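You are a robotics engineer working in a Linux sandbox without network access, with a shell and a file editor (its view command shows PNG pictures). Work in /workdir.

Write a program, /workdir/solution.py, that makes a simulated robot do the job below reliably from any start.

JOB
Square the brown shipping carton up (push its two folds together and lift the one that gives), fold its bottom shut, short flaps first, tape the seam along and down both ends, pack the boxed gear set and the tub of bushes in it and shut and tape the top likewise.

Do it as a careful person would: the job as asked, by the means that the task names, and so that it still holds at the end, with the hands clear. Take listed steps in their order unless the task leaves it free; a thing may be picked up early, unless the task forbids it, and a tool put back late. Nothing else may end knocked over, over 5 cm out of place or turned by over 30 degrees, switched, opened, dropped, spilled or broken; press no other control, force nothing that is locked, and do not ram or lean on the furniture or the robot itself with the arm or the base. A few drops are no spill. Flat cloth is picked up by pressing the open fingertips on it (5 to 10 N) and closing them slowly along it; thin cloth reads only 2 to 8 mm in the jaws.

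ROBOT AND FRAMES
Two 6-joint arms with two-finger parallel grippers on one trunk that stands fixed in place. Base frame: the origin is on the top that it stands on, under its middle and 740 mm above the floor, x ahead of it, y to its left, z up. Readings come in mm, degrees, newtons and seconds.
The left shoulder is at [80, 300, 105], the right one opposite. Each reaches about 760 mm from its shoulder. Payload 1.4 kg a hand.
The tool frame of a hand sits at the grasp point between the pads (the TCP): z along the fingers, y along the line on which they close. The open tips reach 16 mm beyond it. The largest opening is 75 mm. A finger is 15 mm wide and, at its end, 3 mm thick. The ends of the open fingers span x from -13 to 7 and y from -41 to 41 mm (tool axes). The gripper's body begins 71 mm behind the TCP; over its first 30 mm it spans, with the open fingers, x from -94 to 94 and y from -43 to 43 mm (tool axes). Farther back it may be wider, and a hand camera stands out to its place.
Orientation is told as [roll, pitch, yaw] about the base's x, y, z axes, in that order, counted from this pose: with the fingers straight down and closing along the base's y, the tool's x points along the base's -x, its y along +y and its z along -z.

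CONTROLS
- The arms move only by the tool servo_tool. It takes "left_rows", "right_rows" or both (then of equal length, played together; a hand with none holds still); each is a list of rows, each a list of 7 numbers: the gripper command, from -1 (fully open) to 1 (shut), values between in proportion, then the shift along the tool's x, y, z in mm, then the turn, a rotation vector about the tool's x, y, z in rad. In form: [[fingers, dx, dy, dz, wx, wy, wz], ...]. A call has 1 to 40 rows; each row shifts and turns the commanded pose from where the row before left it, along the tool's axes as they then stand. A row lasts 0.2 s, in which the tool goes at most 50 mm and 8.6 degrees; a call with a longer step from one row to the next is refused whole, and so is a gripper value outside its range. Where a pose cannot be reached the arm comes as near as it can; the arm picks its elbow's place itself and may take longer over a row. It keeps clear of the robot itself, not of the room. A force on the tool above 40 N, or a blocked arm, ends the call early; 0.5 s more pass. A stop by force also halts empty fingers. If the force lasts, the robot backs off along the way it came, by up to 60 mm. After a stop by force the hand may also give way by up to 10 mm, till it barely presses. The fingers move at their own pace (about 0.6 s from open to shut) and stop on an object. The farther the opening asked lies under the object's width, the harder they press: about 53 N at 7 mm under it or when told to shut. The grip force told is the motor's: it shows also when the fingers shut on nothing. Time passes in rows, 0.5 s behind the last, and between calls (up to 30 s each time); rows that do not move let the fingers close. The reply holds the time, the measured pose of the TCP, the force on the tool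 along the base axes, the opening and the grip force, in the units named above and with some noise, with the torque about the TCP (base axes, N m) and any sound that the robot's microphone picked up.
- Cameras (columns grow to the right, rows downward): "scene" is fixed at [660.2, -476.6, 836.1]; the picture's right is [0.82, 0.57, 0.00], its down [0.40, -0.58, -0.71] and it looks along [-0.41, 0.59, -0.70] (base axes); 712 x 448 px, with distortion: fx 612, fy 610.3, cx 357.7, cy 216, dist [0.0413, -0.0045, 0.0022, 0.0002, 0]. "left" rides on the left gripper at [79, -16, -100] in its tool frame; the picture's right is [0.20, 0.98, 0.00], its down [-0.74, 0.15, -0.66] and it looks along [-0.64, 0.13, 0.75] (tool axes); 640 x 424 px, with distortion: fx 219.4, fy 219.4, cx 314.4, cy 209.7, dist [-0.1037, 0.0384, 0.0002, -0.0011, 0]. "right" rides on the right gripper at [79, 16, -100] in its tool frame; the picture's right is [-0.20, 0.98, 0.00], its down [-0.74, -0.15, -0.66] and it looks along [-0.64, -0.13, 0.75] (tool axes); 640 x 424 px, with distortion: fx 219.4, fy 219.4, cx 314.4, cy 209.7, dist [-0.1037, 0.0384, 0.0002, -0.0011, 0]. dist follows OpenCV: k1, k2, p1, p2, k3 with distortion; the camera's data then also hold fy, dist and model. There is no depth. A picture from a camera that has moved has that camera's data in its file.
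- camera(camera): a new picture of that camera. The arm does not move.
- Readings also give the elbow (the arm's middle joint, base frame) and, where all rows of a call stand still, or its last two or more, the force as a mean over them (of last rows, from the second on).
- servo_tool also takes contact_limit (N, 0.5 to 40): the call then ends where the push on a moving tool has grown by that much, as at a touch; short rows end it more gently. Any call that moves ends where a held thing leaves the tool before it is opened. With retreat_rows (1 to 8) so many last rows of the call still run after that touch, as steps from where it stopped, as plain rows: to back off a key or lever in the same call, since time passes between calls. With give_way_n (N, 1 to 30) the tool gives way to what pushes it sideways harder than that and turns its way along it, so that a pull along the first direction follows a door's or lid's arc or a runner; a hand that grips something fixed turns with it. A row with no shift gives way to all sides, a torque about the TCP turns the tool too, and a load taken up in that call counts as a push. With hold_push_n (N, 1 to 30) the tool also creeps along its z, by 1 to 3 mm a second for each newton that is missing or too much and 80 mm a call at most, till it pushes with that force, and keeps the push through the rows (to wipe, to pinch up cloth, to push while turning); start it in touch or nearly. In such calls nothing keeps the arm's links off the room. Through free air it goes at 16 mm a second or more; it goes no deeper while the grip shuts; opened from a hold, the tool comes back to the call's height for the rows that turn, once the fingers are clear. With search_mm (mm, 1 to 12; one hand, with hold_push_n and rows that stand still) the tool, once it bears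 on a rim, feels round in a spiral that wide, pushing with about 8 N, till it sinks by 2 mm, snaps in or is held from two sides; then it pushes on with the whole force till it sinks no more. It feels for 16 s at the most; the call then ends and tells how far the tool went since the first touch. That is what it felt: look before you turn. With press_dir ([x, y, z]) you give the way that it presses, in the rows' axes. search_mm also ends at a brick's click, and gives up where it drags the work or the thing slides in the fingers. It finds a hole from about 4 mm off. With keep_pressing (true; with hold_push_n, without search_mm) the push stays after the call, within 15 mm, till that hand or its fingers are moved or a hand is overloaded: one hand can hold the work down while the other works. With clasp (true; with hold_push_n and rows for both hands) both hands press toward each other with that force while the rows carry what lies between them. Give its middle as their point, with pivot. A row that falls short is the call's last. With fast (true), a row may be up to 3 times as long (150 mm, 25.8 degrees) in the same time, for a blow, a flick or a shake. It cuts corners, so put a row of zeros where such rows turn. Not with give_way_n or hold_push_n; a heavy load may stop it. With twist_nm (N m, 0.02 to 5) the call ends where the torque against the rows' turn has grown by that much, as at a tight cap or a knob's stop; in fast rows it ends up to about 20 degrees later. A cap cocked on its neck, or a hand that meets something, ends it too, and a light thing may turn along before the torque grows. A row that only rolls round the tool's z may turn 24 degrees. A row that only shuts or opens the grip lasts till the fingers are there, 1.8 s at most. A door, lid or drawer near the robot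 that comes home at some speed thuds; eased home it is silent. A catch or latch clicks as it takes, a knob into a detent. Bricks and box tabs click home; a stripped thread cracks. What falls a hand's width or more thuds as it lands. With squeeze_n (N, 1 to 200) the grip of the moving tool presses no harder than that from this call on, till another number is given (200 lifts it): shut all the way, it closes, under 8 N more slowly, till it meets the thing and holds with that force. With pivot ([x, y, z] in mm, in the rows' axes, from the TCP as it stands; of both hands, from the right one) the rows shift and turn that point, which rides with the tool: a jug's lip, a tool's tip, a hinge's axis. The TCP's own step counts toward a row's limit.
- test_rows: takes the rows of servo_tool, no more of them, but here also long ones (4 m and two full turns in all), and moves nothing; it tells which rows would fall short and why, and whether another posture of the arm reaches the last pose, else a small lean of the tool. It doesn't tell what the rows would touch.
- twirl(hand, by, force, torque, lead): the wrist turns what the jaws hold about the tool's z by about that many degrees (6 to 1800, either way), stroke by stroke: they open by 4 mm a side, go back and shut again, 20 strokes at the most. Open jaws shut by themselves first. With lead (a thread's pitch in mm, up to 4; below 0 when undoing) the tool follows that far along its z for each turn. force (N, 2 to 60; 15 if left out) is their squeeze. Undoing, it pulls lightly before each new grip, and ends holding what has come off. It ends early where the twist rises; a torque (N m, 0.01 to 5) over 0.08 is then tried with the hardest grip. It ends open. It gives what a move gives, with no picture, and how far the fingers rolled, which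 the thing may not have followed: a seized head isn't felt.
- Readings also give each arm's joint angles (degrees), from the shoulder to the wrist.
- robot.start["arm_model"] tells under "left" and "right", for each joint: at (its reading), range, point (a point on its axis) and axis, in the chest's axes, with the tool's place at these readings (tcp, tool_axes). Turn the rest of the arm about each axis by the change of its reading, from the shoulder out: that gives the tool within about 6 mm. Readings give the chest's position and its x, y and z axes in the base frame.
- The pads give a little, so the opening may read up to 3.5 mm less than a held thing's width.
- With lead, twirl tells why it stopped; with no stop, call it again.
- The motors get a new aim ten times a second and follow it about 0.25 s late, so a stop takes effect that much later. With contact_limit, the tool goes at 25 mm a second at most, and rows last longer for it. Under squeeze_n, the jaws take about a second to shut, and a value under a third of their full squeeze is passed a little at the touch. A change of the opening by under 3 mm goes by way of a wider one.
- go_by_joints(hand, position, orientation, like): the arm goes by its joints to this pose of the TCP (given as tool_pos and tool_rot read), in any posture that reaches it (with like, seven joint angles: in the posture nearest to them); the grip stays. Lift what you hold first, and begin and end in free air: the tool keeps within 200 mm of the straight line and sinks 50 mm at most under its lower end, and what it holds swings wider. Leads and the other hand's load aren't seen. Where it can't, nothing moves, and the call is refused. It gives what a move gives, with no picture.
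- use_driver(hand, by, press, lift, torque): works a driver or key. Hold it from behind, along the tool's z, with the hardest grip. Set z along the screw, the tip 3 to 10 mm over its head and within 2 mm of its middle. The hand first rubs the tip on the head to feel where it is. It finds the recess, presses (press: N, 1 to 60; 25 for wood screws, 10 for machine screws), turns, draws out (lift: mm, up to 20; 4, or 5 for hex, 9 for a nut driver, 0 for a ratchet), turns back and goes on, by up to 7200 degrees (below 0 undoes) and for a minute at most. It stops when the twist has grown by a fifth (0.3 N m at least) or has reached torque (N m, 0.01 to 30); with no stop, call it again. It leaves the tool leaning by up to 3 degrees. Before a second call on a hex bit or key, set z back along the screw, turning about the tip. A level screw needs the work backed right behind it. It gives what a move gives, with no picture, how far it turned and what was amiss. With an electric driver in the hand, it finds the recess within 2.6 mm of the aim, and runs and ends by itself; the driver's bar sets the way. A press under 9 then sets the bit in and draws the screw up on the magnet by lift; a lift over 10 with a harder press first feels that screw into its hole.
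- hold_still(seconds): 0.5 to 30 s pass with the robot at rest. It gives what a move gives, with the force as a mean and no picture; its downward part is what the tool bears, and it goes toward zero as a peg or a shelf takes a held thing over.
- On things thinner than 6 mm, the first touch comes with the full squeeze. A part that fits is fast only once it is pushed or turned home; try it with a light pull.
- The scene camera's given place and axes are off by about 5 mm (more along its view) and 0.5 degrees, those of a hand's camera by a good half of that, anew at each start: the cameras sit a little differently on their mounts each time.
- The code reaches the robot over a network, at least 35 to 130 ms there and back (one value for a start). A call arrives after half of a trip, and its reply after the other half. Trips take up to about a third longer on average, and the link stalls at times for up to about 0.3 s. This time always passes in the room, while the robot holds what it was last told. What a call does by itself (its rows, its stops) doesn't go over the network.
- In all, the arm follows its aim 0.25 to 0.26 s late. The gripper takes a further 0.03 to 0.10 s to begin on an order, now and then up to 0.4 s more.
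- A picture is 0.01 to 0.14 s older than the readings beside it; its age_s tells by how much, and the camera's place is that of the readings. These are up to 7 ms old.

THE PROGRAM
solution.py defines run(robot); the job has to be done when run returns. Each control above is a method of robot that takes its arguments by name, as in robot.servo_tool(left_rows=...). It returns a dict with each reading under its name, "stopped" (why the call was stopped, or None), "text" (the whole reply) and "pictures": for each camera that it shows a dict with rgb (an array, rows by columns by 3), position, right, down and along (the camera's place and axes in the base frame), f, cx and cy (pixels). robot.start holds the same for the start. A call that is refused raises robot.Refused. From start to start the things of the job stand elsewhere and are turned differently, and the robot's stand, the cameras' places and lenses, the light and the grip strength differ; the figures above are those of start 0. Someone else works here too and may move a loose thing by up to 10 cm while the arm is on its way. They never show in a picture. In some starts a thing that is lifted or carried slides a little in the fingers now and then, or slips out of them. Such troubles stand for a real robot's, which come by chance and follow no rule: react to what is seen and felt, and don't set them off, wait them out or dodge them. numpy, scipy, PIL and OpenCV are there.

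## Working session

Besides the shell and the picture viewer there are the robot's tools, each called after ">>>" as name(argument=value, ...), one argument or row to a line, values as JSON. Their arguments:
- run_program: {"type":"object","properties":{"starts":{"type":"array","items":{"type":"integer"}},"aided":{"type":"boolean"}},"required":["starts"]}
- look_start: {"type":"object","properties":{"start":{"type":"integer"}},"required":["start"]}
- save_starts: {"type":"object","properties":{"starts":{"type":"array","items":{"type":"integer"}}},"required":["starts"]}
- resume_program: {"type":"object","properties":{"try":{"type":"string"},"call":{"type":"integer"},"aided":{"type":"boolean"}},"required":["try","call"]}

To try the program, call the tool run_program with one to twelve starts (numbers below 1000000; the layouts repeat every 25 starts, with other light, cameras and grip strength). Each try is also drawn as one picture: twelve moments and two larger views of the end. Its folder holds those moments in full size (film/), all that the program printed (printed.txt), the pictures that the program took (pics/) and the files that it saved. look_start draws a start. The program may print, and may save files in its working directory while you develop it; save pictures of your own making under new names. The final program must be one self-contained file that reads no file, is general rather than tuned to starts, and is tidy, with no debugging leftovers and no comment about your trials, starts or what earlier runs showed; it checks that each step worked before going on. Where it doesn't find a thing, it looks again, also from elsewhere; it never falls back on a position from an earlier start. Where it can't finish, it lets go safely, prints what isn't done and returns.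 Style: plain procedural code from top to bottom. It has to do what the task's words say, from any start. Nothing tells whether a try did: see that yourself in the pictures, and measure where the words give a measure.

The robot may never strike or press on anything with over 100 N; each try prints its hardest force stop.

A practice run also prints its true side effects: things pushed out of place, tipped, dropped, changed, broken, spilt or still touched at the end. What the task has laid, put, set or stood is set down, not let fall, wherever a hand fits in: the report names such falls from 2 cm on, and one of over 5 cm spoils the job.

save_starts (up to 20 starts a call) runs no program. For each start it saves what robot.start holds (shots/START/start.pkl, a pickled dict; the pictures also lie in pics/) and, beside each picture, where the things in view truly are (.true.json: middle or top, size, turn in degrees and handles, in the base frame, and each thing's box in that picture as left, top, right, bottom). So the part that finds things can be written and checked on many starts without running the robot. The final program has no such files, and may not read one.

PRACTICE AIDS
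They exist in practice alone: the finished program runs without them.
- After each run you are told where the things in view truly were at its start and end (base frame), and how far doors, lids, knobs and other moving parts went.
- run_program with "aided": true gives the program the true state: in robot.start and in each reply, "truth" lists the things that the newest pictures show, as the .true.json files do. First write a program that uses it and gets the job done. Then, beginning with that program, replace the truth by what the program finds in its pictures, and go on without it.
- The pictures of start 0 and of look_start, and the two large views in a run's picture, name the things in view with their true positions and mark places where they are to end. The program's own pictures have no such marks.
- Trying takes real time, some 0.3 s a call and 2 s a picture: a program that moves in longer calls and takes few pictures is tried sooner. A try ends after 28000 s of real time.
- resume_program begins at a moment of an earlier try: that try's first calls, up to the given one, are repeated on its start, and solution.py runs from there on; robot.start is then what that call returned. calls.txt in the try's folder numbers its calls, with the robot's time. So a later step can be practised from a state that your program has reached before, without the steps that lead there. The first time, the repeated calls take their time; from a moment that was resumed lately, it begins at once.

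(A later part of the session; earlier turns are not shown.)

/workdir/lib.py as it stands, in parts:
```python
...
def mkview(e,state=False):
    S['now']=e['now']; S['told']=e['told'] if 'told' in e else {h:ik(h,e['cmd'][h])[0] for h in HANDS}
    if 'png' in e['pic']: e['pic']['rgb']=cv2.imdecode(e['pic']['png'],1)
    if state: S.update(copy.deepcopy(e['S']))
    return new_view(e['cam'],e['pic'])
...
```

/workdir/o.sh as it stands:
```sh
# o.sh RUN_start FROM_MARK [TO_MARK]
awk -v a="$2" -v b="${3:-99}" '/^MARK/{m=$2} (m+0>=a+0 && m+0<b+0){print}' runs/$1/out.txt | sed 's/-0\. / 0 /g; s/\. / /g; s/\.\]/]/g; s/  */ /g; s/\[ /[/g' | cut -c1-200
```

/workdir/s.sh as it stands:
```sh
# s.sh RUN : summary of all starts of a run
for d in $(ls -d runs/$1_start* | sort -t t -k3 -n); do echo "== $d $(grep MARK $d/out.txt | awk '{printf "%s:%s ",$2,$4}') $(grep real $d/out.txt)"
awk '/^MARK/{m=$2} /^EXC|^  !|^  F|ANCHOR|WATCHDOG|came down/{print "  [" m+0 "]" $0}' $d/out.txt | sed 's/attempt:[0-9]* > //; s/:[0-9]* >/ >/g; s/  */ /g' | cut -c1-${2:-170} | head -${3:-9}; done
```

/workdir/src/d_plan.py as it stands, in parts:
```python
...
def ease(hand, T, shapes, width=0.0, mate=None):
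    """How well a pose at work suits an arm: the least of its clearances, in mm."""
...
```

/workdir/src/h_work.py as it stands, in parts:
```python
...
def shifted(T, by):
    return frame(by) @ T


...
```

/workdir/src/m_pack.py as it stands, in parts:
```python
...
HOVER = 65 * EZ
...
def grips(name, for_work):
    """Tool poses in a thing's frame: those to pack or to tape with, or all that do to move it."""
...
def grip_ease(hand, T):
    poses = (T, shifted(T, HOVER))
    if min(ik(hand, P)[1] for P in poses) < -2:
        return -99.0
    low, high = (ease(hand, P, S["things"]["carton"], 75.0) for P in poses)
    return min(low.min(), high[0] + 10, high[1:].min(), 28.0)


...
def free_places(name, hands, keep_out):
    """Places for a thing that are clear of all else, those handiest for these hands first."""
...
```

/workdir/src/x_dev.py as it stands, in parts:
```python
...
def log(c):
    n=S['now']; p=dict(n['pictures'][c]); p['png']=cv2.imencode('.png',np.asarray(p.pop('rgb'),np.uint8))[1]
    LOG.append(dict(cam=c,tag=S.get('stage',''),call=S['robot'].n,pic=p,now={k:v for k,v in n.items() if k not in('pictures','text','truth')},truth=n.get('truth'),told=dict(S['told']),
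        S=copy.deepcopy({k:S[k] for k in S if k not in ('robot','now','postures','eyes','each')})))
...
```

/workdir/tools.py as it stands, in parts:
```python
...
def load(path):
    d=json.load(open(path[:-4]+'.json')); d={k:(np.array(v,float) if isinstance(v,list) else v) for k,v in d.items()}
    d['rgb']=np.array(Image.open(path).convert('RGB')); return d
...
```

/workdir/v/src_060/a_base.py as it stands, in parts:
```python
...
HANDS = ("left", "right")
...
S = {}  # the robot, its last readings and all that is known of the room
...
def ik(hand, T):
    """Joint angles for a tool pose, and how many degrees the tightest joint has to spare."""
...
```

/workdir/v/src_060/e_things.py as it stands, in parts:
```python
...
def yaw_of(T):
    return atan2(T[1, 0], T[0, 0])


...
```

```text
truly, at the end (base frame, mm): brown shipping carton middle [207.0, 153.0, 124.0], turned -141.0 degrees; boxed gear set middle [381.0, 304.0, 18.0], turned 151.0 degrees; brown shipping carton inside top [256.0, 94.0, 166.0], turned -141.0 degrees; tub of bushes middle [446.0, 158.0, 19.0], turned 145.0 degrees; brown shipping carton left bottom flap middle [308.0, 137.0, 167.0], turned to 91.4 degrees (shut 90.0, open 0.0); brown shipping carton left wall middle [338.0, 161.0, 124.0], turned to 89.0 degrees (shut 90.0, open 0.0); brown shipping carton front bottom flap middle [227.0, 129.0, 195.0], turned to 53.1 degrees (shut 90.0, open 0.0); brown shipping carton right bottom flap middle [202.0, 49.0, 166.0], turned to 93.0 degrees (shut 90.0, open 0.0); brown shipping carton back bottom flap middle [283.0, 56.0, 195.0], turned to 53.3 degrees (shut 90.0, open 0.0); brown shipping carton right wall middle [172.0, 25.0, 124.0], turned to 89.0 degrees (shut 90.0, open 0.0);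 brown shipping carton left top flap middle [337.0, 160.0, 42.0], turned to 1.2 degrees (shut 90.0, open 0.0); brown shipping carton back wall middle [303.0, 33.0, 124.0], turned to 91.0 degrees (shut 90.0, open 0.0); brown shipping carton front top flap middle [208.0, 153.0, 38.0], turned to 1.0 degrees (shut 90.0, open 0.0); brown shipping carton right top flap middle [172.0, 25.0, 42.0], turned to 0.0 degrees (shut 90.0, open 0.0); red tape gun middle [219.0, -96.0, 29.0], turned -31.0 degrees; brown shipping carton back top flap middle [303.0, 33.0, 38.0], turned to 0.0 degrees (shut 90.0, open 0.0)
truly, parts that move: brown shipping carton back top flap turns from 90 (shut) to 0 (open) degrees: 0 at the start, -0.9 to 0.8 on the way, 0 at the end; brown shipping carton back wall turns from 90 (shut) to 0 (open) degrees: 178 at the start, 45 to 178 on the way, 91 at the end; brown shipping carton front top flap turns from 90 (shut) to 0 (open) degrees: 0 at the start, 0 to 2 on the way, 1 at the end; brown shipping carton left top flap turns from 90 (shut) to 0 (open) degrees: 0 at the start, 0 to 1.9 on the way, 1.2 at the end; brown shipping carton back bottom flap turns from 90 (shut) to 0 (open) degrees: 0 at the start, 0 to 90.4 on the way, 53.3 at the end; brown shipping carton left wall turns from 90 (shut) to 0 (open) degrees: 2 at the start, 2 to 135 on the way, 89 at the end; brown shipping carton front bottom flap turns from 90 (shut) to 0 (open) degrees: 0 at the start, 0 to 90.4 on the way, 53.1 at the end; brown shipping carton left bottom flap turns from 90 (shut) to 0 (open) degrees: 0 at the start, 0 to 150.8 on the way, 91.4 at the end
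Could not tape the bottom: there is no free place for the gun
Could not tape the bottom: there is no free place for the gun
Could not tape the bottom: there is no free place for the gun

start 25: the program ran to its end; ended at 1136 s after 555 calls; force stops 0; side effects: none; picture: runs/087_start25/film.png
truly, at the start (base frame, mm): boxed gear set middle [335.0, -72.0, 18.0], turned 81.0 degrees; brown shipping carton inside top [202.0, 53.0, 79.0], turned 87.0 degrees; brown shipping carton back bottom flap middle [253.0, 201.0, 11.0], turned to 0.0 degrees (shut 90.0, open 0.0); blue plug middle [325.0, -444.0, 7.0], turned -90.0 degrees; blue plug middle [325.0, -496.0, 7.0], turned -90.0 degrees; brown shipping carton back wall middle [166.0, 205.0, 11.0], turned to 178.0 degrees (shut 90.0, open 0.0); blue motor lead middle [201.0, -470.0, 3.0]; brown shipping carton front bottom flap middle [246.0, 51.0, 2.0], turned to 0.0 degrees (shut 90.0, open 0.0); brown shipping carton left bottom flap middle [240.0, 21.0, 8.0], turned to 0.0 degrees (shut 90.0, open 0.0); brown shipping carton back top flap middle [80.0, 209.0, 11.0], turned to 0.0 degrees (shut 90.0, open 0.0); red tape gun middle [125.0, 496.0, 29.0], turned -158.0 degrees; brown shipping carton left wall middle [158.0, 25.0, 8.0], turned to 2.0 degrees (shut 90.0, open 0.0); brown shipping carton front top flap middle [73.0, 59.0, 2.0], turned to 0.0 degrees (shut 90.0, open 0.0); brown shipping carton left top flap middle [76.0, 29.0, 8.0], turned to 0.0 degrees (shut 90.0, open 0.0)
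truly, at the end (base frame, mm): brown shipping carton middle [197.0, 152.0, 50.0], turned 35.0 degrees; brown shipping carton right top flap middle [300.0, 130.0, 94.0], turned to 90.0 degrees (shut 90.0, open 0.0); brown shipping carton right wall middle [330.0, 153.0, 50.0], turned to 88.3 degrees (shut 90.0, open 0.0); blue plug middle [325.0, -444.0, 7.0], turned -90.0 degrees; brown shipping carton front top flap middle [219.0, 121.0, 98.0], turned to 90.3 degrees (shut 90.0, open 0.0); brown shipping carton back top flap middle [267.0, 61.0, 98.0], turned to 90.3 degrees (shut 90.0, open 0.0); blue plug middle [325.0, -496.0, 7.0], turned -90.0 degrees; blue motor lead middle [201.0, -470.0, 3.0]; brown shipping carton back wall middle [289.0, 29.0, 50.0], turned to 91.7 degrees (shut 90.0, open 0.0); brown shipping carton left top flap middle [186.0, 52.0, 94.0], turned to 90.0 degrees (shut 90.0, open 0.0); red tape gun middle [122.0, 497.0, 29.0], turned -159.0 degrees; brown shipping carton left wall middle [156.0, 29.0, 50.0], turned to 88.3 degrees (shut 90.0, open 0.0)
truly, parts that move: brown shipping carton back bottom flap turns from 90 (shut) to 0 (open) degrees: 0 at the start, -1.4 to 90.3 on the way, 90 at the end; brown shipping carton back wall turns from 90 (shut) to 0 (open) degrees: 178 at the start, 45 to 178 on the way, 91.7 at the end; brown shipping carton front bottom flap turns from 90 (shut) to 0 (open) degrees: 0 at the start, -1.5 to 90.4 on the way, 90 at the end; brown shipping carton left bottom flap turns from 90 (shut) to 0 (open) degrees: 0 at the start, 0 to 152.2 on the way, 89.7 at the end; brown shipping carton back top flap turns from 90 (shut) to 0 (open) degrees: 0 at the start, -2.6 to 90.3 on the way, 90.3 at the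 end; brown shipping carton left wall turns from 90 (shut) to 0 (open) degrees: 2 at the start, 2 to 135 on the way, 88.3 at the end; brown shipping carton front top flap turns from 90 (shut) to 0 (open) degrees: 0 at the start, -0.2 to 90.3 on the way, 90.3 at the end; brown shipping carton left top flap turns from 90 (shut) to 0 (open) degrees: 0 at the start, 0 to 128 on the way, 90 at the end

start 27: the program ran to its end; ended at 1220 s after 580 calls; force stops 0; side effects: none; picture: runs/087_start27/film.png
truly, at the start (base frame, mm): boxed gear set middle [257.0, -143.0, 18.0], turned -126.0 degrees; brown shipping carton inside top [212.0, 110.0, 79.0], turned 93.0 degrees; tub of bushes middle [145.0, -113.0, 19.0], turned 88.0 degrees; brown shipping carton back bottom flap middle [250.0, 262.0, 11.0], turned to 0.0 degrees (shut 90.0, open 0.0); brown shipping carton right bottom flap middle [244.0, 292.0, 4.0], turned to -0.0 degrees (shut 90.0, open 0.0); blue plug middle [325.0, -444.0, 7.0], turned -90.0 degrees; blue plug middle [325.0, -496.0, 7.0], turned -90.0 degrees; brown shipping carton front bottom flap middle [257.0, 112.0, 2.0], turned to 0.0 degrees (shut 90.0, open 0.0); brown shipping carton back wall middle [163.0, 258.0, 11.0], turned to 178.0 degrees (shut 90.0, open 0.0); brown shipping carton right wall middle [162.0, 288.0, 4.0], turned to 2.0 degrees (shut 90.0, open 0.0); brown shipping carton left bottom flap middle [254.0, 82.0, 8.0], turned to 0.0 degrees (shut 90.0, open 0.0); blue motor lead middle [201.0, -470.0, 3.0]; brown shipping carton left wall middle [172.0, 78.0, 8.0], turned to 2.0 degrees (shut 90.0, open 0.0); brown shipping carton right top flap middle [80.0, 284.0, 4.0], turned to -0.0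 degrees (shut 90.0, open 0.0); brown shipping carton back top flap middle [77.0, 254.0, 11.0], turned to 0.0 degrees (shut 90.0, open 0.0); red tape gun middle [129.0, 528.0, 29.0], turned -159.0 degrees
truly, at the end (base frame, mm): brown shipping carton middle [188.0, 150.0, 50.0], turned 41.0 degrees; brown shipping carton right top flap middle [289.0, 137.0, 94.0], turned to 90.0 degrees (shut 90.0, open 0.0); brown shipping carton right wall middle [318.0, 162.0, 50.0], turned to 90.9 degrees (shut 90.0, open 0.0); blue plug middle [325.0, -444.0, 7.0], turned -90.0 degrees; brown shipping carton front top flap middle [213.0, 122.0, 98.0], turned to 90.3 degrees (shut 90.0, open 0.0); brown shipping carton back top flap middle [262.0, 62.0, 98.0], turned to 90.3 degrees (shut 90.0, open 0.0); blue plug middle [325.0, -496.0, 7.0], turned -90.0 degrees; blue motor lead middle [201.0, -470.0, 3.0]; brown shipping carton back wall middle [287.0, 33.0, 50.0], turned to 89.1 degrees (shut 90.0, open 0.0); red tape gun middle [117.0, 533.0, 29.0], turned -157.0 degrees
truly, parts that move: brown shipping carton back bottom flap turns from 90 (shut) to 0 (open) degrees: 0 at the start, -1.5 to 90.3 on the way, 90 at the end; brown shipping carton right bottom flap turns from 90 (shut) to 0 (open) degrees: -0 at the start, -0 to 149.1 on the way, 89.7 at the end; brown shipping carton front bottom flap turns from 90 (shut) to 0 (open) degrees: 0 at the start, -0.5 to 90.3 on the way, 90 at the end; brown shipping carton back wall turns from 90 (shut) to 0 (open) degrees: 178 at the start, 45 to 178 on the way, 89.1 at the end; brown shipping carton right wall turns from 90 (shut) to 0 (open) degrees: 2 at the start, 2 to 135 on the way, 90.9 at the end; brown shipping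 carton left bottom flap turns from 90 (shut) to 0 (open) degrees: 0 at the start, 0 to 153.4 on the way, 89.7 at the end; brown shipping carton left wall turns from 90 (shut) to 0 (open) degrees: 2 at the start, 2 to 135 on the way, 90.9 at the end; brown shipping carton right top flap turns from 90 (shut) to 0 (open) degrees: -0 at the start, -0 to 127.8 on the way, 90 at the end

start 32: the program ran to its end; ended at 585 s after 266 calls; force stops 0; side effects: order gun is still touched; picture: runs/087_start32/film.png
truly, at the start (base frame, mm): brown shipping carton middle [215.0, 140.0, 2.0], turned 90.0 degrees; boxed gear set middle [338.0, -114.0, 18.0], turned 129.0 degrees; brown shipping carton inside top [257.0, 140.0, 79.0], turned 90.0 degrees; tub of bushes middle [132.0, -4.0, 19.0], turned -172.0 degrees; brown shipping carton back bottom flap middle [301.0, 290.0, 11.0], turned to 0.0 degrees (shut 90.0, open 0.0); blue plug middle [325.0, -444.0, 7.0], turned -90.0 degrees; brown shipping carton back wall middle [215.0, 290.0, 11.0], turned to 178.0 degrees (shut 90.0, open 0.0); brown shipping carton front bottom flap middle [301.0, 140.0, 2.0], turned to 0.0 degrees (shut 90.0, open 0.0); brown shipping carton left bottom flap middle [297.0, 110.0, 8.0], turned to 0.0 degrees (shut 90.0, open 0.0); blue plug middle [325.0, -496.0, 7.0], turned -90.0 degrees; brown shipping carton left wall middle [215.0, 110.0, 8.0], turned to 2.0 degrees (shut 90.0, open 0.0); brown shipping carton back top flap middle [129.0, 290.0, 11.0], turned to 0.0 degrees (shut 90.0, open 0.0); blue motor lead middle [201.0, -470.0, 3.0]; brown shipping carton front top flap middle [129.0, 140.0, 2.0], turned to 0.0 degrees (shut 90.0, open 0.0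); brown shipping carton left top flap middle [133.0, 110.0, 8.0], turned to 0.0 degrees (shut 90.0, open 0.0); red tape gun middle [186.0, 541.0, 29.0], turned -170.0 degrees
truly, at the end (base frame, mm): brown shipping carton middle [299.0, 50.0, 124.0], turned 47.0 degrees; boxed gear set middle [319.0, -335.0, 18.0], turned -179.0 degrees; brown shipping carton inside top [243.0, 103.0, 166.0], turned 47.0 degrees; tub of bushes middle [315.0, 486.0, 19.0], turned 7.0 degrees; brown shipping carton right bottom flap middle [289.0, 151.0, 168.0], turned to 90.0 degrees (shut 90.0, open 0.0); brown shipping carton front bottom flap middle [277.0, 71.0, 195.0], turned to 53.3 degrees (shut 90.0, open 0.0); brown shipping carton back bottom flap middle [206.0, 131.0, 195.0], turned to 52.9 degrees (shut 90.0, open 0.0); brown shipping carton left bottom flap middle [194.0, 52.0, 166.0], turned to 93.1 degrees (shut 90.0, open 0.0); brown shipping carton back wall middle [184.0, 152.0, 124.0], turned to 88.5 degrees (shut 90.0, open 0.0); brown shipping carton left wall middle [169.0, 23.0, 124.0], turned to 91.5 degrees (shut 90.0, open 0.0); brown shipping carton front top flap middle [299.0, 51.0, 38.0], turned to 0.6 degrees (shut 90.0, open 0.0); brown shipping carton left top flap middle [169.0, 24.0, 42.0], turned to 1.2 degrees (shut 90.0, open 0.0)
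truly, parts that move: brown shipping carton back bottom flap turns from 90 (shut) to 0 (open) degrees: 0 at the start, -1.5 to 89.8 on the way, 52.9 at the end; brown shipping carton back wall turns from 90 (shut) to 0 (open) degrees: 178 at the start, 45 to 178 on the way, 88.5 at the end; brown shipping carton front bottom flap turns from 90 (shut) to 0 (open) degrees: 0 at the start, -1.5 to 90.3 on the way, 53.3 at the end; brown shipping carton left bottom flap turns from 90 (shut) to 0 (open) degrees: 0 at the start, 0 to 153.6 on the way, 93.1 at the end; brown shipping carton left wall turns from 90 (shut) to 0 (open) degrees: 2 at the start, 2 to 135 on the way, 91.5 at the end; brown shipping carton back top flap turns from 90 (shut) to 0 (open) degrees: 0 at the start, -2.3 to 0.5 on the way, 0.3 at the end; brown shipping carton front top flap turns from 90 (shut) to 0 (open) degrees: 0 at the start, 0 to 4.6 on the way, 0.6 at the end; brown shipping carton left top flap turns from 90 (shut) to 0 (open) degrees: 0 at the start, -2.2 to 1.2 on the way, 1.2 at the end
Could not tape the bottom: the robot stopped short (out of reach)
Could not let go: the robot stopped short (out of reach)
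Could not tape the bottom: it found no way there; nothing moved
Could not let go: it found no way there; nothing moved
Could not tape the bottom: the robot stopped short (out of reach)
Could not let go: the robot stopped short (out of reach)

start 33: the program ran to its end; ended at 1377 s after 657 calls; force stops 0; side effects: none; picture: runs/087_start33/film.png
truly, at the start (base frame, mm): brown shipping carton middle [215.0, 90.0, 2.0], turned 90.0 degrees; boxed gear set middle [278.0, -111.0, 18.0], turned -143.0 degrees; brown shipping carton inside top [257.0, 90.0, 79.0], turned 90.0 degrees; tub of bushes middle [169.0, -119.0, 19.0], turned 123.0 degrees; brown shipping carton back bottom flap middle [301.0, 240.0, 11.0], turned to 0.0 degrees (shut 90.0, open 0.0); brown shipping carton back wall middle [215.0, 240.0, 11.0], turned to 178.0 degrees (shut 90.0, open 0.0); blue plug middle [325.0, -494.0, 7.0], turned -90.0 degrees; brown shipping carton front bottom flap middle [301.0, 90.0, 2.0], turned to 0.0 degrees (shut 90.0, open 0.0); brown shipping carton left bottom flap middle [297.0, 60.0, 8.0], turned to 0.0 degrees (shut 90.0, open 0.0); blue plug middle [325.0, -546.0, 7.0], turned -90.0 degrees; brown shipping carton back top flap middle [129.0, 240.0, 11.0], turned to 0.0 degrees (shut 90.0, open 0.0); red tape gun middle [186.0, 491.0, 29.0], turned -170.0 degrees; brown shipping carton left wall middle [215.0, 60.0, 8.0], turned to 2.0 degrees (shut 90.0, open 0.0); blue motor lead middle [201.0, -520.0, 3.0]; brown shipping carton front top flap middle [129.0, 90.0, 2.0], turned to 0.0 degrees (shut 90.0, open 0.0); brown shipping carton left top flap middle [133.0, 60.0, 8.0], turned to 0.0 degrees (shut 90.0, open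 0.0)
truly, at the end (base frame, mm): brown shipping carton middle [199.0, 150.0, 50.0], turned 41.0 degrees; brown shipping carton right top flap middle [300.0, 137.0, 94.0], turned to 90.0 degrees (shut 90.0, open 0.0); brown shipping carton right wall middle [329.0, 161.0, 50.0], turned to 90.7 degrees (shut 90.0, open 0.0); brown shipping carton front top flap middle [224.0, 121.0, 98.0], turned to 90.3 degrees (shut 90.0, open 0.0); brown shipping carton back top flap middle [272.0, 61.0, 98.0], turned to 90.1 degrees (shut 90.0, open 0.0); blue plug middle [325.0, -494.0, 7.0], turned -90.0 degrees; brown shipping carton back wall middle [297.0, 32.0, 50.0], turned to 89.3 degrees (shut 90.0, open 0.0); blue plug middle [325.0, -546.0, 7.0], turned -90.0 degrees; brown shipping carton left top flap middle [196.0, 46.0, 94.0], turned to 90.0 degrees (shut 90.0, open 0.0); red tape gun middle [170.0, 495.0, 29.0], turned -172.0 degrees; blue motor lead middle [201.0, -520.0, 3.0]; brown shipping carton left wall middle [167.0, 22.0, 50.0], turned to 90.7 degrees (shut 90.0, open 0.0)
truly, parts that move: brown shipping carton back bottom flap turns from 90 (shut) to 0 (open) degrees: 0 at the start, -1.5 to 90.4 on the way, 90 at the end; brown shipping carton back wall turns from 90 (shut) to 0 (open) degrees: 178 at the start, 45 to 178 on the way, 89.3 at the end; brown shipping carton front bottom flap turns from 90 (shut) to 0 (open) degrees: 0 at the start, -1.5 to 90.3 on the way, 90 at the end; brown shipping carton left bottom flap turns from 90 (shut) to 0 (open) degrees: 0 at the start, 0 to 152.5 on the way, 89.7 at the end; brown shipping carton back top flap turns from 90 (shut) to 0 (open) degrees: 0 at the start, -1.3 to 90.3 on the way, 90.1 at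 the end; brown shipping carton left wall turns from 90 (shut) to 0 (open) degrees: 2 at the start, 2 to 135 on the way, 90.7 at the end; brown shipping carton front top flap turns from 90 (shut) to 0 (open) degrees: 0 at the start, -0.3 to 90.3 on the way, 90.3 at the end; brown shipping carton left top flap turns from 90 (shut) to 0 (open) degrees: 0 at the start, 0 to 129 on the way, 90 at the end
Could not tape the bottom: the roller does not get down the far end
```

```bash
cd /workdir; sort -n v/mem.txt | head -1; sh s.sh 087 200 4; for r in 30 48; do sh o.sh 087_start$r 4 | head -9 | cut -c1-150; done
```

```text
1322
== runs/087_start25 1:53 2:92 3:174 4:248 5:319 6:367 7:398 8:429 9:481 10:552  real 2256 cpu 55 MB 284
== runs/087_start27 1:52 2:85 3:164 4:225 5:310 6:360 7:392 8:426 9:502 10:577  real 2372 cpu 60 MB 286
== runs/087_start29 1:53 2:87 3:167 4:239 5:357 6:405 7:434 8:466 9:518 10:684  real 2396 cpu 79 MB 289
== runs/087_start30 1:53 2:88 3:183 4:242  real 1316 cpu 53 MB 297
 [4] ! 288 ['the right forearm leant on something, up to 5 N']
 [4] ! 289 ['the right forearm leant on something, up to 4 N']
 [4] ! 290 ['the right forearm leant on something, up to 5 N']
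 [4] ! 291 ['the right forearm leant on something, up to 6 N']
== runs/087_start32 1:52 2:84 3:148 4:208  real 1155 cpu 33 MB 280
 [4] ! 250 ['left hand out of reach, approached as far as the arm can: row 8 (row 8: the arm would meet the other arm; short by 4.0 mm and 0.0 degrees)']
 [4]EXC Trouble('the robot stopped short (out of reach)') tape > tape_seam > tape_near_end > roll > straight > through > through > follow > send:361
 [4] ! 251 ['left hand out of reach, approached as far as the arm can: row 1 (row 1: the arm would meet the other arm; short by 33.0 mm and 8.0 degrees)']
 [4]EXC Trouble('the robot stopped short (out of reach)') let_go > back_off > follow > send:361
== runs/087_start33 1:52 2:90 3:171 4:245 5:391 6:454 7:489 8:528 9:581 10:654  real 2603 cpu 61 MB 299
 [4]EXC Trouble('the roller does not get down the far end') tape > tape_seam > tape_far_end:1963
 [6]ANCHOR right [-0. 1.1 -3.6 0.3 -0.1 0. ]
== runs/087_start40 1:53 2:82 3:161 4:234 5:385 6:434 7:463 8:503 9:553 10:736  real 2755 cpu 89 MB 302
 [4] ! 246 ['stopped in row 7 (right hand): the held thing left the tool; the commanded pose is now the measured one']
 [4]EXC Trouble('the robot stopped short (stopped in row 7 (right hand): the held thing left the tool; the commanded pose is now the measured one)') tape > hand_to > pick > straight > through > throug
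 [9] F 693 [4, 27] pick
 [9]came down on it
== runs/087_start42 1:53 2:70 3:154 4:229 5:374 6:422 7:462  real 1889 cpu 75 MB 291
 [4]EXC Trouble('the roller does not get down the far end') tape > tape_seam > tape_far_end:1963
 [7]EXC NoWay('the left arm finds no free way') pack > pick > hover_over > travel > route:549
 [7]EXC NoWay('the left arm finds no free way') pack > pick > hover_over > travel > route:549
 [7]EXC NoWay('the left arm finds no free way') pack > pick > hover_over > travel > route:549
== runs/087_start47 1:52 2:65 3:144  real 970 cpu 39 MB 283
 [3]EXC NoWay("a pose is out of the left arm's reach") fold_bottom > fold_shut > fold_long > meet_flaps > travel:557
 [3]EXC NoWay("a pose is out of the left arm's reach") fold_bottom > fold_shut > fold_long > meet_flaps > travel:557
 [3]EXC NoWay("a pose is out of the left arm's reach") fold_bottom > fold_shut > fold_long > meet_flaps > travel:557
== runs/087_start48 1:52 2:87 3:167 4:240  real 1215 cpu 56 MB 297
 [4]EXC NoWay('there is no free place for the gun') tape > hand_to:2233
 [4]EXC NoWay('there is no free place for the gun') tape > hand_to:2233
 [4]EXC NoWay('there is no free place for the gun') tape > hand_to:2233
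MARK 4 call 242 t 524.4
easiest left 26 [-80 57 -60]
easiest right 26 [90 57 -135]
slack 5.2
 on [4 7 21] [-10 -22 19]
 on [-1 8 19] [-10 -21 20]
 T [264 97 123] rpy [0 0 -137] a 87.4 [91 92 53 53 1 0 1 0]
 V 0.76 [248 92 121] yaw -138 a 87 [91 90 52 54 3 -1 2 -1] | err [-15 -5 -2] 0.4 -0.0 [0 -2 -1 1 2 -1 1 -1]
move gun right [200 -120] -45
MARK 4 call 240 t 502.5
move gun right [220 -100] -30
find gun [168.4 -530.1] 21 [-1.6 -3.2 -0.2] 0.52 0.77
hold gun 21.9
grip [0 -4 -3] 0.41 [1.9 0.8 1.8 0 -1.2 0.5] 0.74 [-59.7 -17.8 22.3] -8.2
 G centre [-4 0 27] handle [-98 -15 35] torques [-26 -76 62 3 7 5]
hold gun 21.9
grip [0 4 0] 0.41 [-0.7 0.3 -1.3 -0.1 1.9 0.3] 0.48 [-57.2 -17.3 17.4] -2.1
 G centre [-3 -1 29] handle [-97 -17 27] torques [41 64 -29 -7 0 8]
```

```bash
cd /workdir && cat > fe.sh <<'E'
for r in $*; do echo == $r; grep '^roll' runs/$r/out.txt | sed 's/-0\. / 0 /g; s/\. / /g; s/\.\]/]/g; s/  */ /g; s/\[ /[/g; s/heard: //; s/rip, /r/g; s/^roll //; s/\.0 / /' | awk '$1>=108{printf "%s; ",$0; f=1} $1<100&&f{print ""; f=0}' | sed 's/\] \[[^]]*\]/]/g; s/ ;/;/g'; echo; done 2>/dev/null| cut -c1-800
E
sh fe.sh 087_start42 087_start33 087_start25; sh o.sh 087_start32 4 | head -24 | cut -c1-220
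```

```text
== 087_start42
108 12 48 [106 -1 12]; 121 11 50 [124 -1 7]; 130 -21 52 [124 0 -7] rip; 134 -25 52 [124 0 -8]; 138 -29 52 [125 0 -8]; 142 -33 52 [125 0 -9]; 146 -37 52 [125 0 -10]; 150 -41 52 [125 0 -10]; 
108 12 48 [136 -2 -2]; 130 -21 52 [130 3 -17]; 121 -21 52 [125 2 -17]; 121 -21 52 [121 1 -16] rip; 121 -55 52 [122 0 -53] rip; 121 -53 42 [119 2 -50]; 121 -53 35 [120 1 -49] snap; 129 -53 35 [125 1 -51]; 146 -33 45 [142 0 -33]; 
== 087_start33
108 12 48 [125 0 -4]; 130 -21 52 [125 0 -12] rip; 134 -25 52 [124 0 -12]; 138 -29 52 [125 1 -13]; 142 -33 52 [124 1 -13]; 146 -37 52 [124 1 -14]; 150 -41 52 [124 1 -14]; 
108 12 48 [130 0 -8]; 130 -21 52 [126 4 -19]; 121 -21 52 [125 1 -22]; 121 -21 52 [121 1 -21] rip; 121 -55 52 [120 1 -54] rip; 121 -53 42 [119 1 -55]; 121 -53 35 [120 0 -53] snap; 129 -53 35 [124 3 -57]; 146 -33 45 [140 2 -34]; 
108 12 48 [125 4 -12]; 130 -21 52 [124 5 -26]; 121 -21 52 [123 3 -24]; 121 -21 52 [119 2 -24] rip; 121 -55 52 [118 1 -57] rrsnap, rip; 121 -53 42 [118 1 -58] snap; 129 -53 42 [124 1 -57]; 146 -33 45 [143 -1 -35]; 
== 087_start25
108 12 48 [129 2 -10]; 130 -21 52 [127 4 -21]; 121 -21 52 [122 3 -21]; 121 -21 52 [118 3 -20] rip; 121 -55 52 [117 1 -53] rrip; 121 -53 42 [117 0 -53]; 121 -53 35 [119 -1 -52] snap; 129 -53 35 [123 0 -54]; 146 -33 45 [140 1 -34]; 
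108 12 48 [128 4 -14]; 130 -21 52 [127 3 -25]; 121 -21 52 [122 2 -26]; 121 -21 52 [119 3 -25] rip; 121 -55 52 [117 1 -55] rip; 121 -53 42 [117 0 -57] snap, rip; 129 -53 42 [124 1 -56]; 146 -33 45 [143 -1 -37]; 
MARK 4 call 208 t 475.7
easiest left 26 [-80 57 -80]
easiest right 30 [90 57 -135]
slack 1.2
 on [-13 -22 21] [5 3 18]
 on [-14 -20 19] [6 3 18]
 T [236 92 123] rpy [0 0 42] a 91.1 [93 90 53 52 -1 0 0 0]
 V 0.87 [250 92 121] yaw 41 a 91 [96 93 52 51 -2 0 3 1] | err [15 -2 -2] 1.0 -0.3 [3 3 -2 -1 -1 0 2 1]
find gun [205.4 539.1] -172 [-1.1 -0.7 -0.6] 0.81 0.85
hold gun 21.7
grip [-4 0 0] 0.52 [3.5 0.5 2.6 0 0.5 0.5] 0.69 [-57.4 -17.5 17.4] -3.5
 G centre [21 -8 26] handle [-72 -28 26] torques [29 -75 131 -23 -6 -2]
hold gun 21.7
grip [-4 0 0] 0.46 [3.9 1.4 1 -0.1 -0.5 0.2] 0.7 [-58 -18.4 19 ] -4.5
 G centre [-3 11 37] handle [-96 -6 38] torques [-10 86 110 -21 -10 -5]
 V 0.92 [250 93 121] yaw 41 a 91 [93 90 49 51 -1 0 2 1] | err [15 0 -2] 0.9 -0.3 [0 0 -4 -1 0 0 1 1]
 V 0.83 [252 91 121] yaw 41 a 91 [90 90 90 90 -2 0 3 1] | err [15 -1 -2] 1.3 -0.6 [-3 0 3 6 -1 0 2 1]
roll -137 -53.0 3 [-136 2 -47] [1.5 -1.7 -1.4] 
roll -121 -53.0 3 [-122 -5 -49] [0.3 0.5 -0.7] 
roll -121 -53.0 3 [-117 -3 -52] [2.6 5.2 0.7] heard: rip
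 ! 250 ['left hand out of reach, approached as far as the arm can: row 8 (row 8: the arm would meet the other arm; short by 4.0 mm and 0.0 degrees)']
EXC Trouble('the robot stopped short (out of reach)') tape:2418 > tape_seam:1977 > tape_near_end:1891 > roll:1870 > straight:393 > through:2582 > through:385 > follow:377 > send:361
 ! 251 ['left hand out of reach, approached as far as the arm can: row 1 (row 1: the arm would meet the other arm; short by 33.0 mm and 8.0 degrees)']
EXC Trouble('the robot stopped short (out of reach)') attempt:2477 > let_go:2462 > back_off:2450 > follow:377 > send:361
```

```bash
cd /workdir && cat > t36.py <<'E'
from lib import *
np.set_printoptions(precision=0)
for run in ('087_start48','087_start30','087_start29'):
    L=pickle.load(open(f'runs/{run}/log.pkl','rb')); e=[e for e in L if e['tag']==4][-1 if '29' not in run else 0]; mkview(e,True)
    S['things'].pop('gun',None); g=grips('gun',True)[0]
    print(run,S['gun'][:3,3],yaw_of(S['gun']),S['box']['T'][:3,3],[ease('left',shifted(S['gun']@g,d*HOVER),S['things']['carton'],75.) for d in (0,1)])
    out=[]
    P=free_places('gun',set(HANDS),[]); print(len(P))
    for k,p in enumerate(P):
        if ik('left',p@g)[1]>3 and p[1,3]<200:
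            a=grip_ease('left',p@g)
            if a>0:
                b=[grip_ease('right',p@gg) for gg in grips('gun',False)]
                out.append((round(min(a,max(b))),k,p[:2,3],round(yaw_of(p)),round(a),np.round(b),ease('left',p@g,S['things']['carton'],75.)))
    out.sort(key=lambda o:-o[0])
    for o in out[:6]: print('  ',*o)
    print([round(grip_ease('right',S["gun's place"]@gg)) for gg in grips('gun',False)])
E
python3 t36.py; sh o.sh 087_start30 4 | sed -n 9,40p | cut -c1-130 | grep -v '^hold\|G centre'; sh o.sh 087_start40 9 | grep -v '^hold\|G centre\|^roll' | cut -c1-130
```

```text
087_start48 [ 220. -100.    0.] -30.00000000000003 [255.  95. 121.] [array([-38.,  54.,  49.,  56.,  27.]), array([-38.,  53., 115.,  78.,  27.])]
3530
   12 59 [160. -80.] 135 12 [ 28. -21.] [33. 86. 49. 77. 44.]
   4 72 [ 180. -120.] -15 4 [11. 16.] [ 7. 16. 49.  4. 89.]
   3 76 [ 180. -100.] 150 3 [ 28. -18.] [ 27.  60.  49. 101.  40.]
   1 53 [ 200. -120.] -15 1 [19. 27.] [ 1. 30. 49. 13. 73.]
[28, 28]
087_start30 [ 200. -120.    0.] -45.000000000000014 [250.  93. 121.] [array([-58.,  40.,  50.,  46.,  36.]), array([-58.,  46., 115.,  68.,  36.])]
3199
[-13, 28]
087_start29 [ 239. -456.    0.] 14.05289976332196 [246.  96. 121.] [array([-571.,   21.,   -1.,  -34.,    1.]), array([-609.,   22.,   38.,  -42.,    1.])]
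6035
   17 103 [ 240. -100.] 0 17 [-7. 25.] [20. 62. 53. 34. 36.]
   15 77 [ 240. -120.] -150 15 [ 20. -99.] [ 34.  67.  53. 113.  24.]
   13 71 [ 200. -120.] -165 16 [ 13. -99.] [ 35. 100.  53.  92.  17.]
   12 50 [ 220. -120.] -165 12 [ 26. -99.] [ 31.  83.  54. 102.  30.]
   11 72 [ 220. -100.] -165 14 [ 11. -99.] [ 38.  81.  53. 121.  15.]
   11 109 [ 220. -120.] 0 11 [-1. 28.] [26. 48. 54. 14. 64.]
[25, 28]
move gun right [200 -120] -45
find gun [233.6 -523.6] -8 [0.9 -0.8 -3.5] 0.7 0.72
grip [-8 -20 24] 0.33 [2.3 0.3 -0.1 0 -0.9 -0.7] 0.32 [-60.8 -17.3 41.7] 19.1
find gun [243.8 -525.2] -3 [5 3.7 0.5] 0.72 0.66
grip [4 -8 18] 0.33 [2 1 -0.3 -0.1 -1.5 -0.3] 0.46 [-66.1 -18 26.9] 12.5
grip [-4 0 6] 0.34 [5.5 0.7 -0.6 0 0.6 -0.8] 0.63 [-59.6 -17.7 21 ] 2.6
 ! 288 ['the right forearm leant on something, up to 5 N']
 ! 289 ['the right forearm leant on something, up to 4 N']
 ! 290 ['the right forearm leant on something, up to 5 N']
 ! 291 ['the right forearm leant on something, up to 6 N']
EXC NoWay('there is no free place for the gun') attempt:2477 > tape:2413 > hand_to:2233
 V 0.77 [250 93 121] yaw -137 a 87 [92 97 52 53 2 -1 1 -1] | err [-16 -5 -2] 0.1 -0.7 [1 4 -1 0 1 -1 0 -1]
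EXC NoWay('there is no free place for the gun') attempt:2477 > tape:2413 > hand_to:2233
 V 0.78 [250 93 121] yaw -137 a 87 [93 97 52 53 2 -1 1 -1] | err [-16 -5 -2] 0.1 -0.7 [2 5 -1 0 1 -1 0 -1]
EXC NoWay('there is no free place for the gun') attempt:2477 > tape:2413 > hand_to:2233
 V 0.77 [250 93 121] yaw -137 a 87 [93 97 53 53 2 -1 1 -1] | err [-16 -5 -2] 0.0 -0.8 [2 5 -1 0 1 -1 0 -1]
real 1316 cpu 53 MB 297
MARK 9 call 553 t 1163.2
easiest left 33 [-90 57 -60]
easiest right 26 [90 57 -135]
slack 9.1
 on [-6 0 -20] [10 -10 -24]
 on [-14 0 -19] [11 -9 -24]
 T [260 85 50] rpy [180 0 -142] a 87.6 [90 90 90 90 89 89 53 51]
 V 0.77 [253 88 50] yaw -141 a 88 [90 90 90 90 86 88 55 53] | err [-7 3 1] 0.4 0.2 [0 0 0 0 -3 -1 2 3]
move gun right [220 -120] -165
find gun [137.9 -534.7] 18 [-1.5 1.1 -0.1] 0.38 0.63
find gun [138.4 -533.7] 19 [0.7 0.8 0.3] 0.3 0.65
find gun [148.2 -491.2] -67 [0.4 -2.2 0.9] 0.48 0.53
find gun [145.8 -487.3] -62 [2.2 1.8 1.3] 0.24 0.34
find gun [141.2 -534.9] 18 [1.2 -0.4 -5.6] 0.78 0.62
find gun [136.2 -534.1] 19 [0.2 0.8 0.3] 0.29 0.62
find gun [137.4 -535.8] 19 [-2.7 0.2 -1 ] 0.42 0.57
grip [4 0 -3] 0.26 [0.3 0.4 0.2 0 0.1 0.3] 0.39 [-62.3 -17.4 20 ] -6.9
grip [8 -12 -3] 0.76 [-1.1 0.2 1.6 0 -0.3 0.4] 0.78 [-64.2 -17.2 30.8] -7.3
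find gun [206.1 -115.3] -162 [-0.9 0.7 -0.6] 0.83 0.86
find gun [205.7 -115.3] -162 [0.4 -0.1 -0.1] 0.73 0.85
grip [0 -8 -3] 0.56 [1.6 -0.2 2 0.1 -1.4 0.1] 0.68 [-59.1 -16.8 26 ] -8.4
grip [-4 -12 0] 0.15 [3.8 -0.3 4 0 1.2 -0.3] 0.36 [-58 -16.7 28 ] -2.8
 V 0.77 [252 91 50] yaw -141 a 85 [90 90 90 90 85 100 52 55] | err [-8 5 1] 0.6 -2.9 [0 0 0 0 -4 12 -2 4]
 V 0.48 [252 88 50] yaw -141 a 88 [90 90 90 90 90 90 90 90] | err [-9 2 1] 0.4 0.0 [0 0 0 0 0 0 0 1]
 T [260 86 49] rpy [180 0 -142] a 87.5 [90 90 90 90 90 90 90 89]
easiest right 25 [45 35]
 T [260 86 49] rpy [180 0 -142] a 87.5 [90 90 90 90 90 90 90 90]
grip [0 -16 -3] 0.6 [2.5 0.1 2 0.1 -2.1 0.2] 0.67 [-59.1 -17 34 ] -9.1
 V 0 [254 91 50] yaw -141 a 90 [90 90 90 90 90 90 90 90] | err [-6 5 1] 0.9 2.8 [0 0 0 0 0 0 0 0]
tape [77 77 76 74 72 71 71 70 69 62 60 57 55 47 41 31 28]
move gun right [180 -620] -150
find gun [197 -109.5] -156 [-1.6 -0.3 1.3] 0.81 0.82
 F 693 [4, 27] pick
came down on it
find gun [197.8 -109.7] -157 [4 -1.4 -0.5] 0.8 0.85
grip [4 -4 -3] 0.59 [0.9 -0.2 2.8 0.1 -0.1 -0.1] 0.78 [-62.7 -16.8 21.4] -7.1
grip [0 -4 -3] 0.16 [0.7 0.2 0.5 0 0 0.3] 0.4 [-58.5 -17.2 23.5] -7.0
find gun [177.3 -627.1] -149 [3.4 0.5 0.7] 0.66 0.49
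grip [-4 0 -3] 0.17 [3 -0.7 -3.3 -0.2 -0.6 -0.4] 0.34 [-57 -16.3 23.1] -7.6
grip [4 -12 15] 0.23 [-4.7 1.4 -0.1 -0.1 -2.2 -0.2] 0.31 [-59.8 -18.5 30.7] 8.8
MARK 10 call 736 t 1470.3
 T [259 97 49] rpy [-180 0 -146] a 87.5 [90 90 90 90 90 90 90 90]
real 2755 cpu 89 MB 302
```

```bash
cd /workdir && cat t14.py; sh o.sh 087_start42 1 2; sh o.sh 087_start42 7 | cut -c1-120 | head -8; sh o.sh 087_start47 3 | grep -v '^ on\|slack' | cut -c1-150 | head -30
```

```text
from lib import *
import lib,json,sys
def layout(k):
    T={}
    for c in ('scene','left','right'):
        for t in json.load(open(f'shots/{k}/pics/000_{c}.true.json'))['things']: T[t['name']]=t
    for d in glob.glob(f'runs/0[67][0-7]_start{k}/log.pkl'):
        for e in pickle.load(open(d,'rb'))[:26]:
            for t in e['truth'] or []: T.setdefault(t['name'],t)
    begin(Fake(k)); t=T['brown shipping carton inside']; B=t['yaw']<0
    m=spot(*t['top'][:2],t['yaw'])@spot(75,43,0); note_carton(flat_at(m))
    for n,tn,d in (('gear set','boxed gear set',None),('tub','tub of bushes',None),('gun','red tape gun',spot(200,-480,10) if B else spot(130,520,-170)),('leaflet','carton leaflet',spot(-165,220,90))):
        note(n,spot(*T[tn]['centre'][:2],T[tn]['yaw']*(n!='tub')) if tn in T else d if d is not None else spot(150,-200,0))
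    e=({14:350,21:350,17:300}).get(k,400)
    S['table']=(spot(300,-60 if k==22 else -170,0),np.array([350,600])) if B else (spot(e-350,220,0),np.array([350,600]))
    for h in HANDS: S['aim'][h]=HOME
    return m
if __name__=='__main__':
    def pick_(h,n,w): in_hand(h,n,best_grip(h,n,S[n],w)[0]); print('   ease',round(best_grip(h,n,S[n],w)[1]),end='')
    def put_(h,p): n=S['holds'][h]; empty(h); note(n,p)
    lib.pick=pick_; lib.put=put_; lib.say=lambda *a:print(' |',*a[1:],end='')
    for k in eval(sys.argv[1]):
        m=layout(k); t=time.time(); print(k,end='')
        try:
            clear_table()
            note_carton(carton(shifted(S['station'],123*EZ),90,[90,90,45,45,0,0,0,0])); hand_to('left','gun'); print(' L',round(best_grip('left','gun',S['gun'],True)[1]),end='')
        except Trouble as e: print(' FAIL',e,end='')
        print(' t',round(time.time()-t))
MARK 1 call 53 t 104.3
places [225.5 112.5] 225
move gear set left [260 540] -90
find gear set [180.8 -50.5] 113 [-1.4 1.4 -0.1] 0.81 0.92
hold gear set 53.8
hold gear set 53.8
hold gear set 53.6
MARK 7 call 462 t 948.8
EXC NoWay('the left arm finds no free way') attempt:2477 > pack:2290 > pick:2136 > hover_over:2122 > travel:561 > route:
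 V 0.79 [217 117 51] yaw 42 a 89 [90 90 90 90 -3 1 2 -1] | err [1 2 0] 0.6 1.4 [0 0 0 0 -3 1 1 -2]
EXC NoWay('the left arm finds no free way') attempt:2477 > pack:2290 > pick:2136 > hover_over:2122 > travel:561 > route:
 V 0.79 [217 117 51] yaw 43 a 89 [90 90 90 90 -3 1 2 -1] | err [1 2 0] 0.7 1.4 [0 0 0 0 -3 1 1 -2]
EXC NoWay('the left arm finds no free way') attempt:2477 > pack:2290 > pick:2136 > hover_over:2122 > travel:561 > route:
 V 0.78 [217 117 51] yaw 43 a 89 [90 90 90 90 -3 1 2 -1] | err [1 2 0] 0.7 1.4 [0 0 0 0 -3 0 1 -2]
real 1889 cpu 75 MB 291
MARK 3 call 144 t 287.0
easiest left 33 [-90 42 -60]
easiest right 33 [90 57 60]
 T [203 71 79] rpy [90 0 -93] a 89.9 [-1 0 1 0 1 0 0 0]
 V 0.85 [201 75 79] yaw -91 a 89 [0 0 0 0 2 1 0 -0] | err [-3 3 0] 0.8 -0.3 [1 0 -1 0 1 1 0 0]
easiest left 18 [-60 53 -80]
 T [173 77 124] rpy [0 0 -71] a 67.0 [-1 1 1 0 1 0 0 -0]
 V 0.8 [169 81 123] yaw -71 a 67 [0 -1 2 1 2 0 1 -0] | err [-4 3 -1] 0.4 -0.1 [1 -2 0 0 0 0 0 0]
easiest left -2 [-50 42 -135]
tug right 39 1.0 [108.6 43.3 236 ]
 V 0.75 [202 87 123] yaw -91 a 78 [-2 3 0 1 2 1 2 1] | err [-3 1 -1] 0.3 -0.4 [-1 2 -1 0 1 1 1 0]
easiest left 13 [45 52 180]
easiest right 15 [0 52 180]
bend 150 [-5 -4]
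 T [208 85 124] rpy [0 0 -90] a 87.4 [148 150 -2 -2 1 0 0 1]
 V 0.69 [204 89 123] yaw -90 a 89 [97 98 -1 -1 2 0 2 1] | err [-4 4 -1] 0.1 1.7 [0 1 1 1 1 0 2 1]
easiest left 17 [-50 42 -135]
easiest right 26 [105 57 -135]
 T [202 132 128] rpy [3 0 -133] a 92.4 [91 91 -1 -1 1 0 1 1]
 V 0.64 [199 135 122] yaw -132 a 92 [92 91 -1 -1 2 1 2 1] | err [-4 3 -2] 1.2 -0.8 [1 1 1 0 1 1 0 0]
easiest left 27 [-15 52 180]
easiest right 24 [30 60 60]
EXC NoWay("a pose is out of the left arm's reach") attempt:2477 > fold_bottom:2401 > fold_shut:2393 > fold_long:1777 > meet_flaps:1690 > travel:557
 V 0.64 [199 135 122] yaw -132 a 92 [92 91 -1 -1 2 2 1 1] | err [-4 3 -2] 1.2 -0.7 [1 1 0 0 1 2 0 0]
easiest left 27 [-15 52 180]
easiest right 24 [30 60 60]
EXC NoWay("a pose is out of the left arm's reach") attempt:2477 > fold_bottom:2401 > fold_shut:2393 > fold_long:1777 > meet_flaps:1690 > travel:557
 V 0.64 [199 135 122] yaw -132 a 92 [92 91 -1 -1 2 2 1 1] | err [-4 3 -2] 1.1 -0.6 [1 1 0 0 1 2 0 0]
easiest left 27 [-15 52 180]
easiest right 24 [30 60 60]
```

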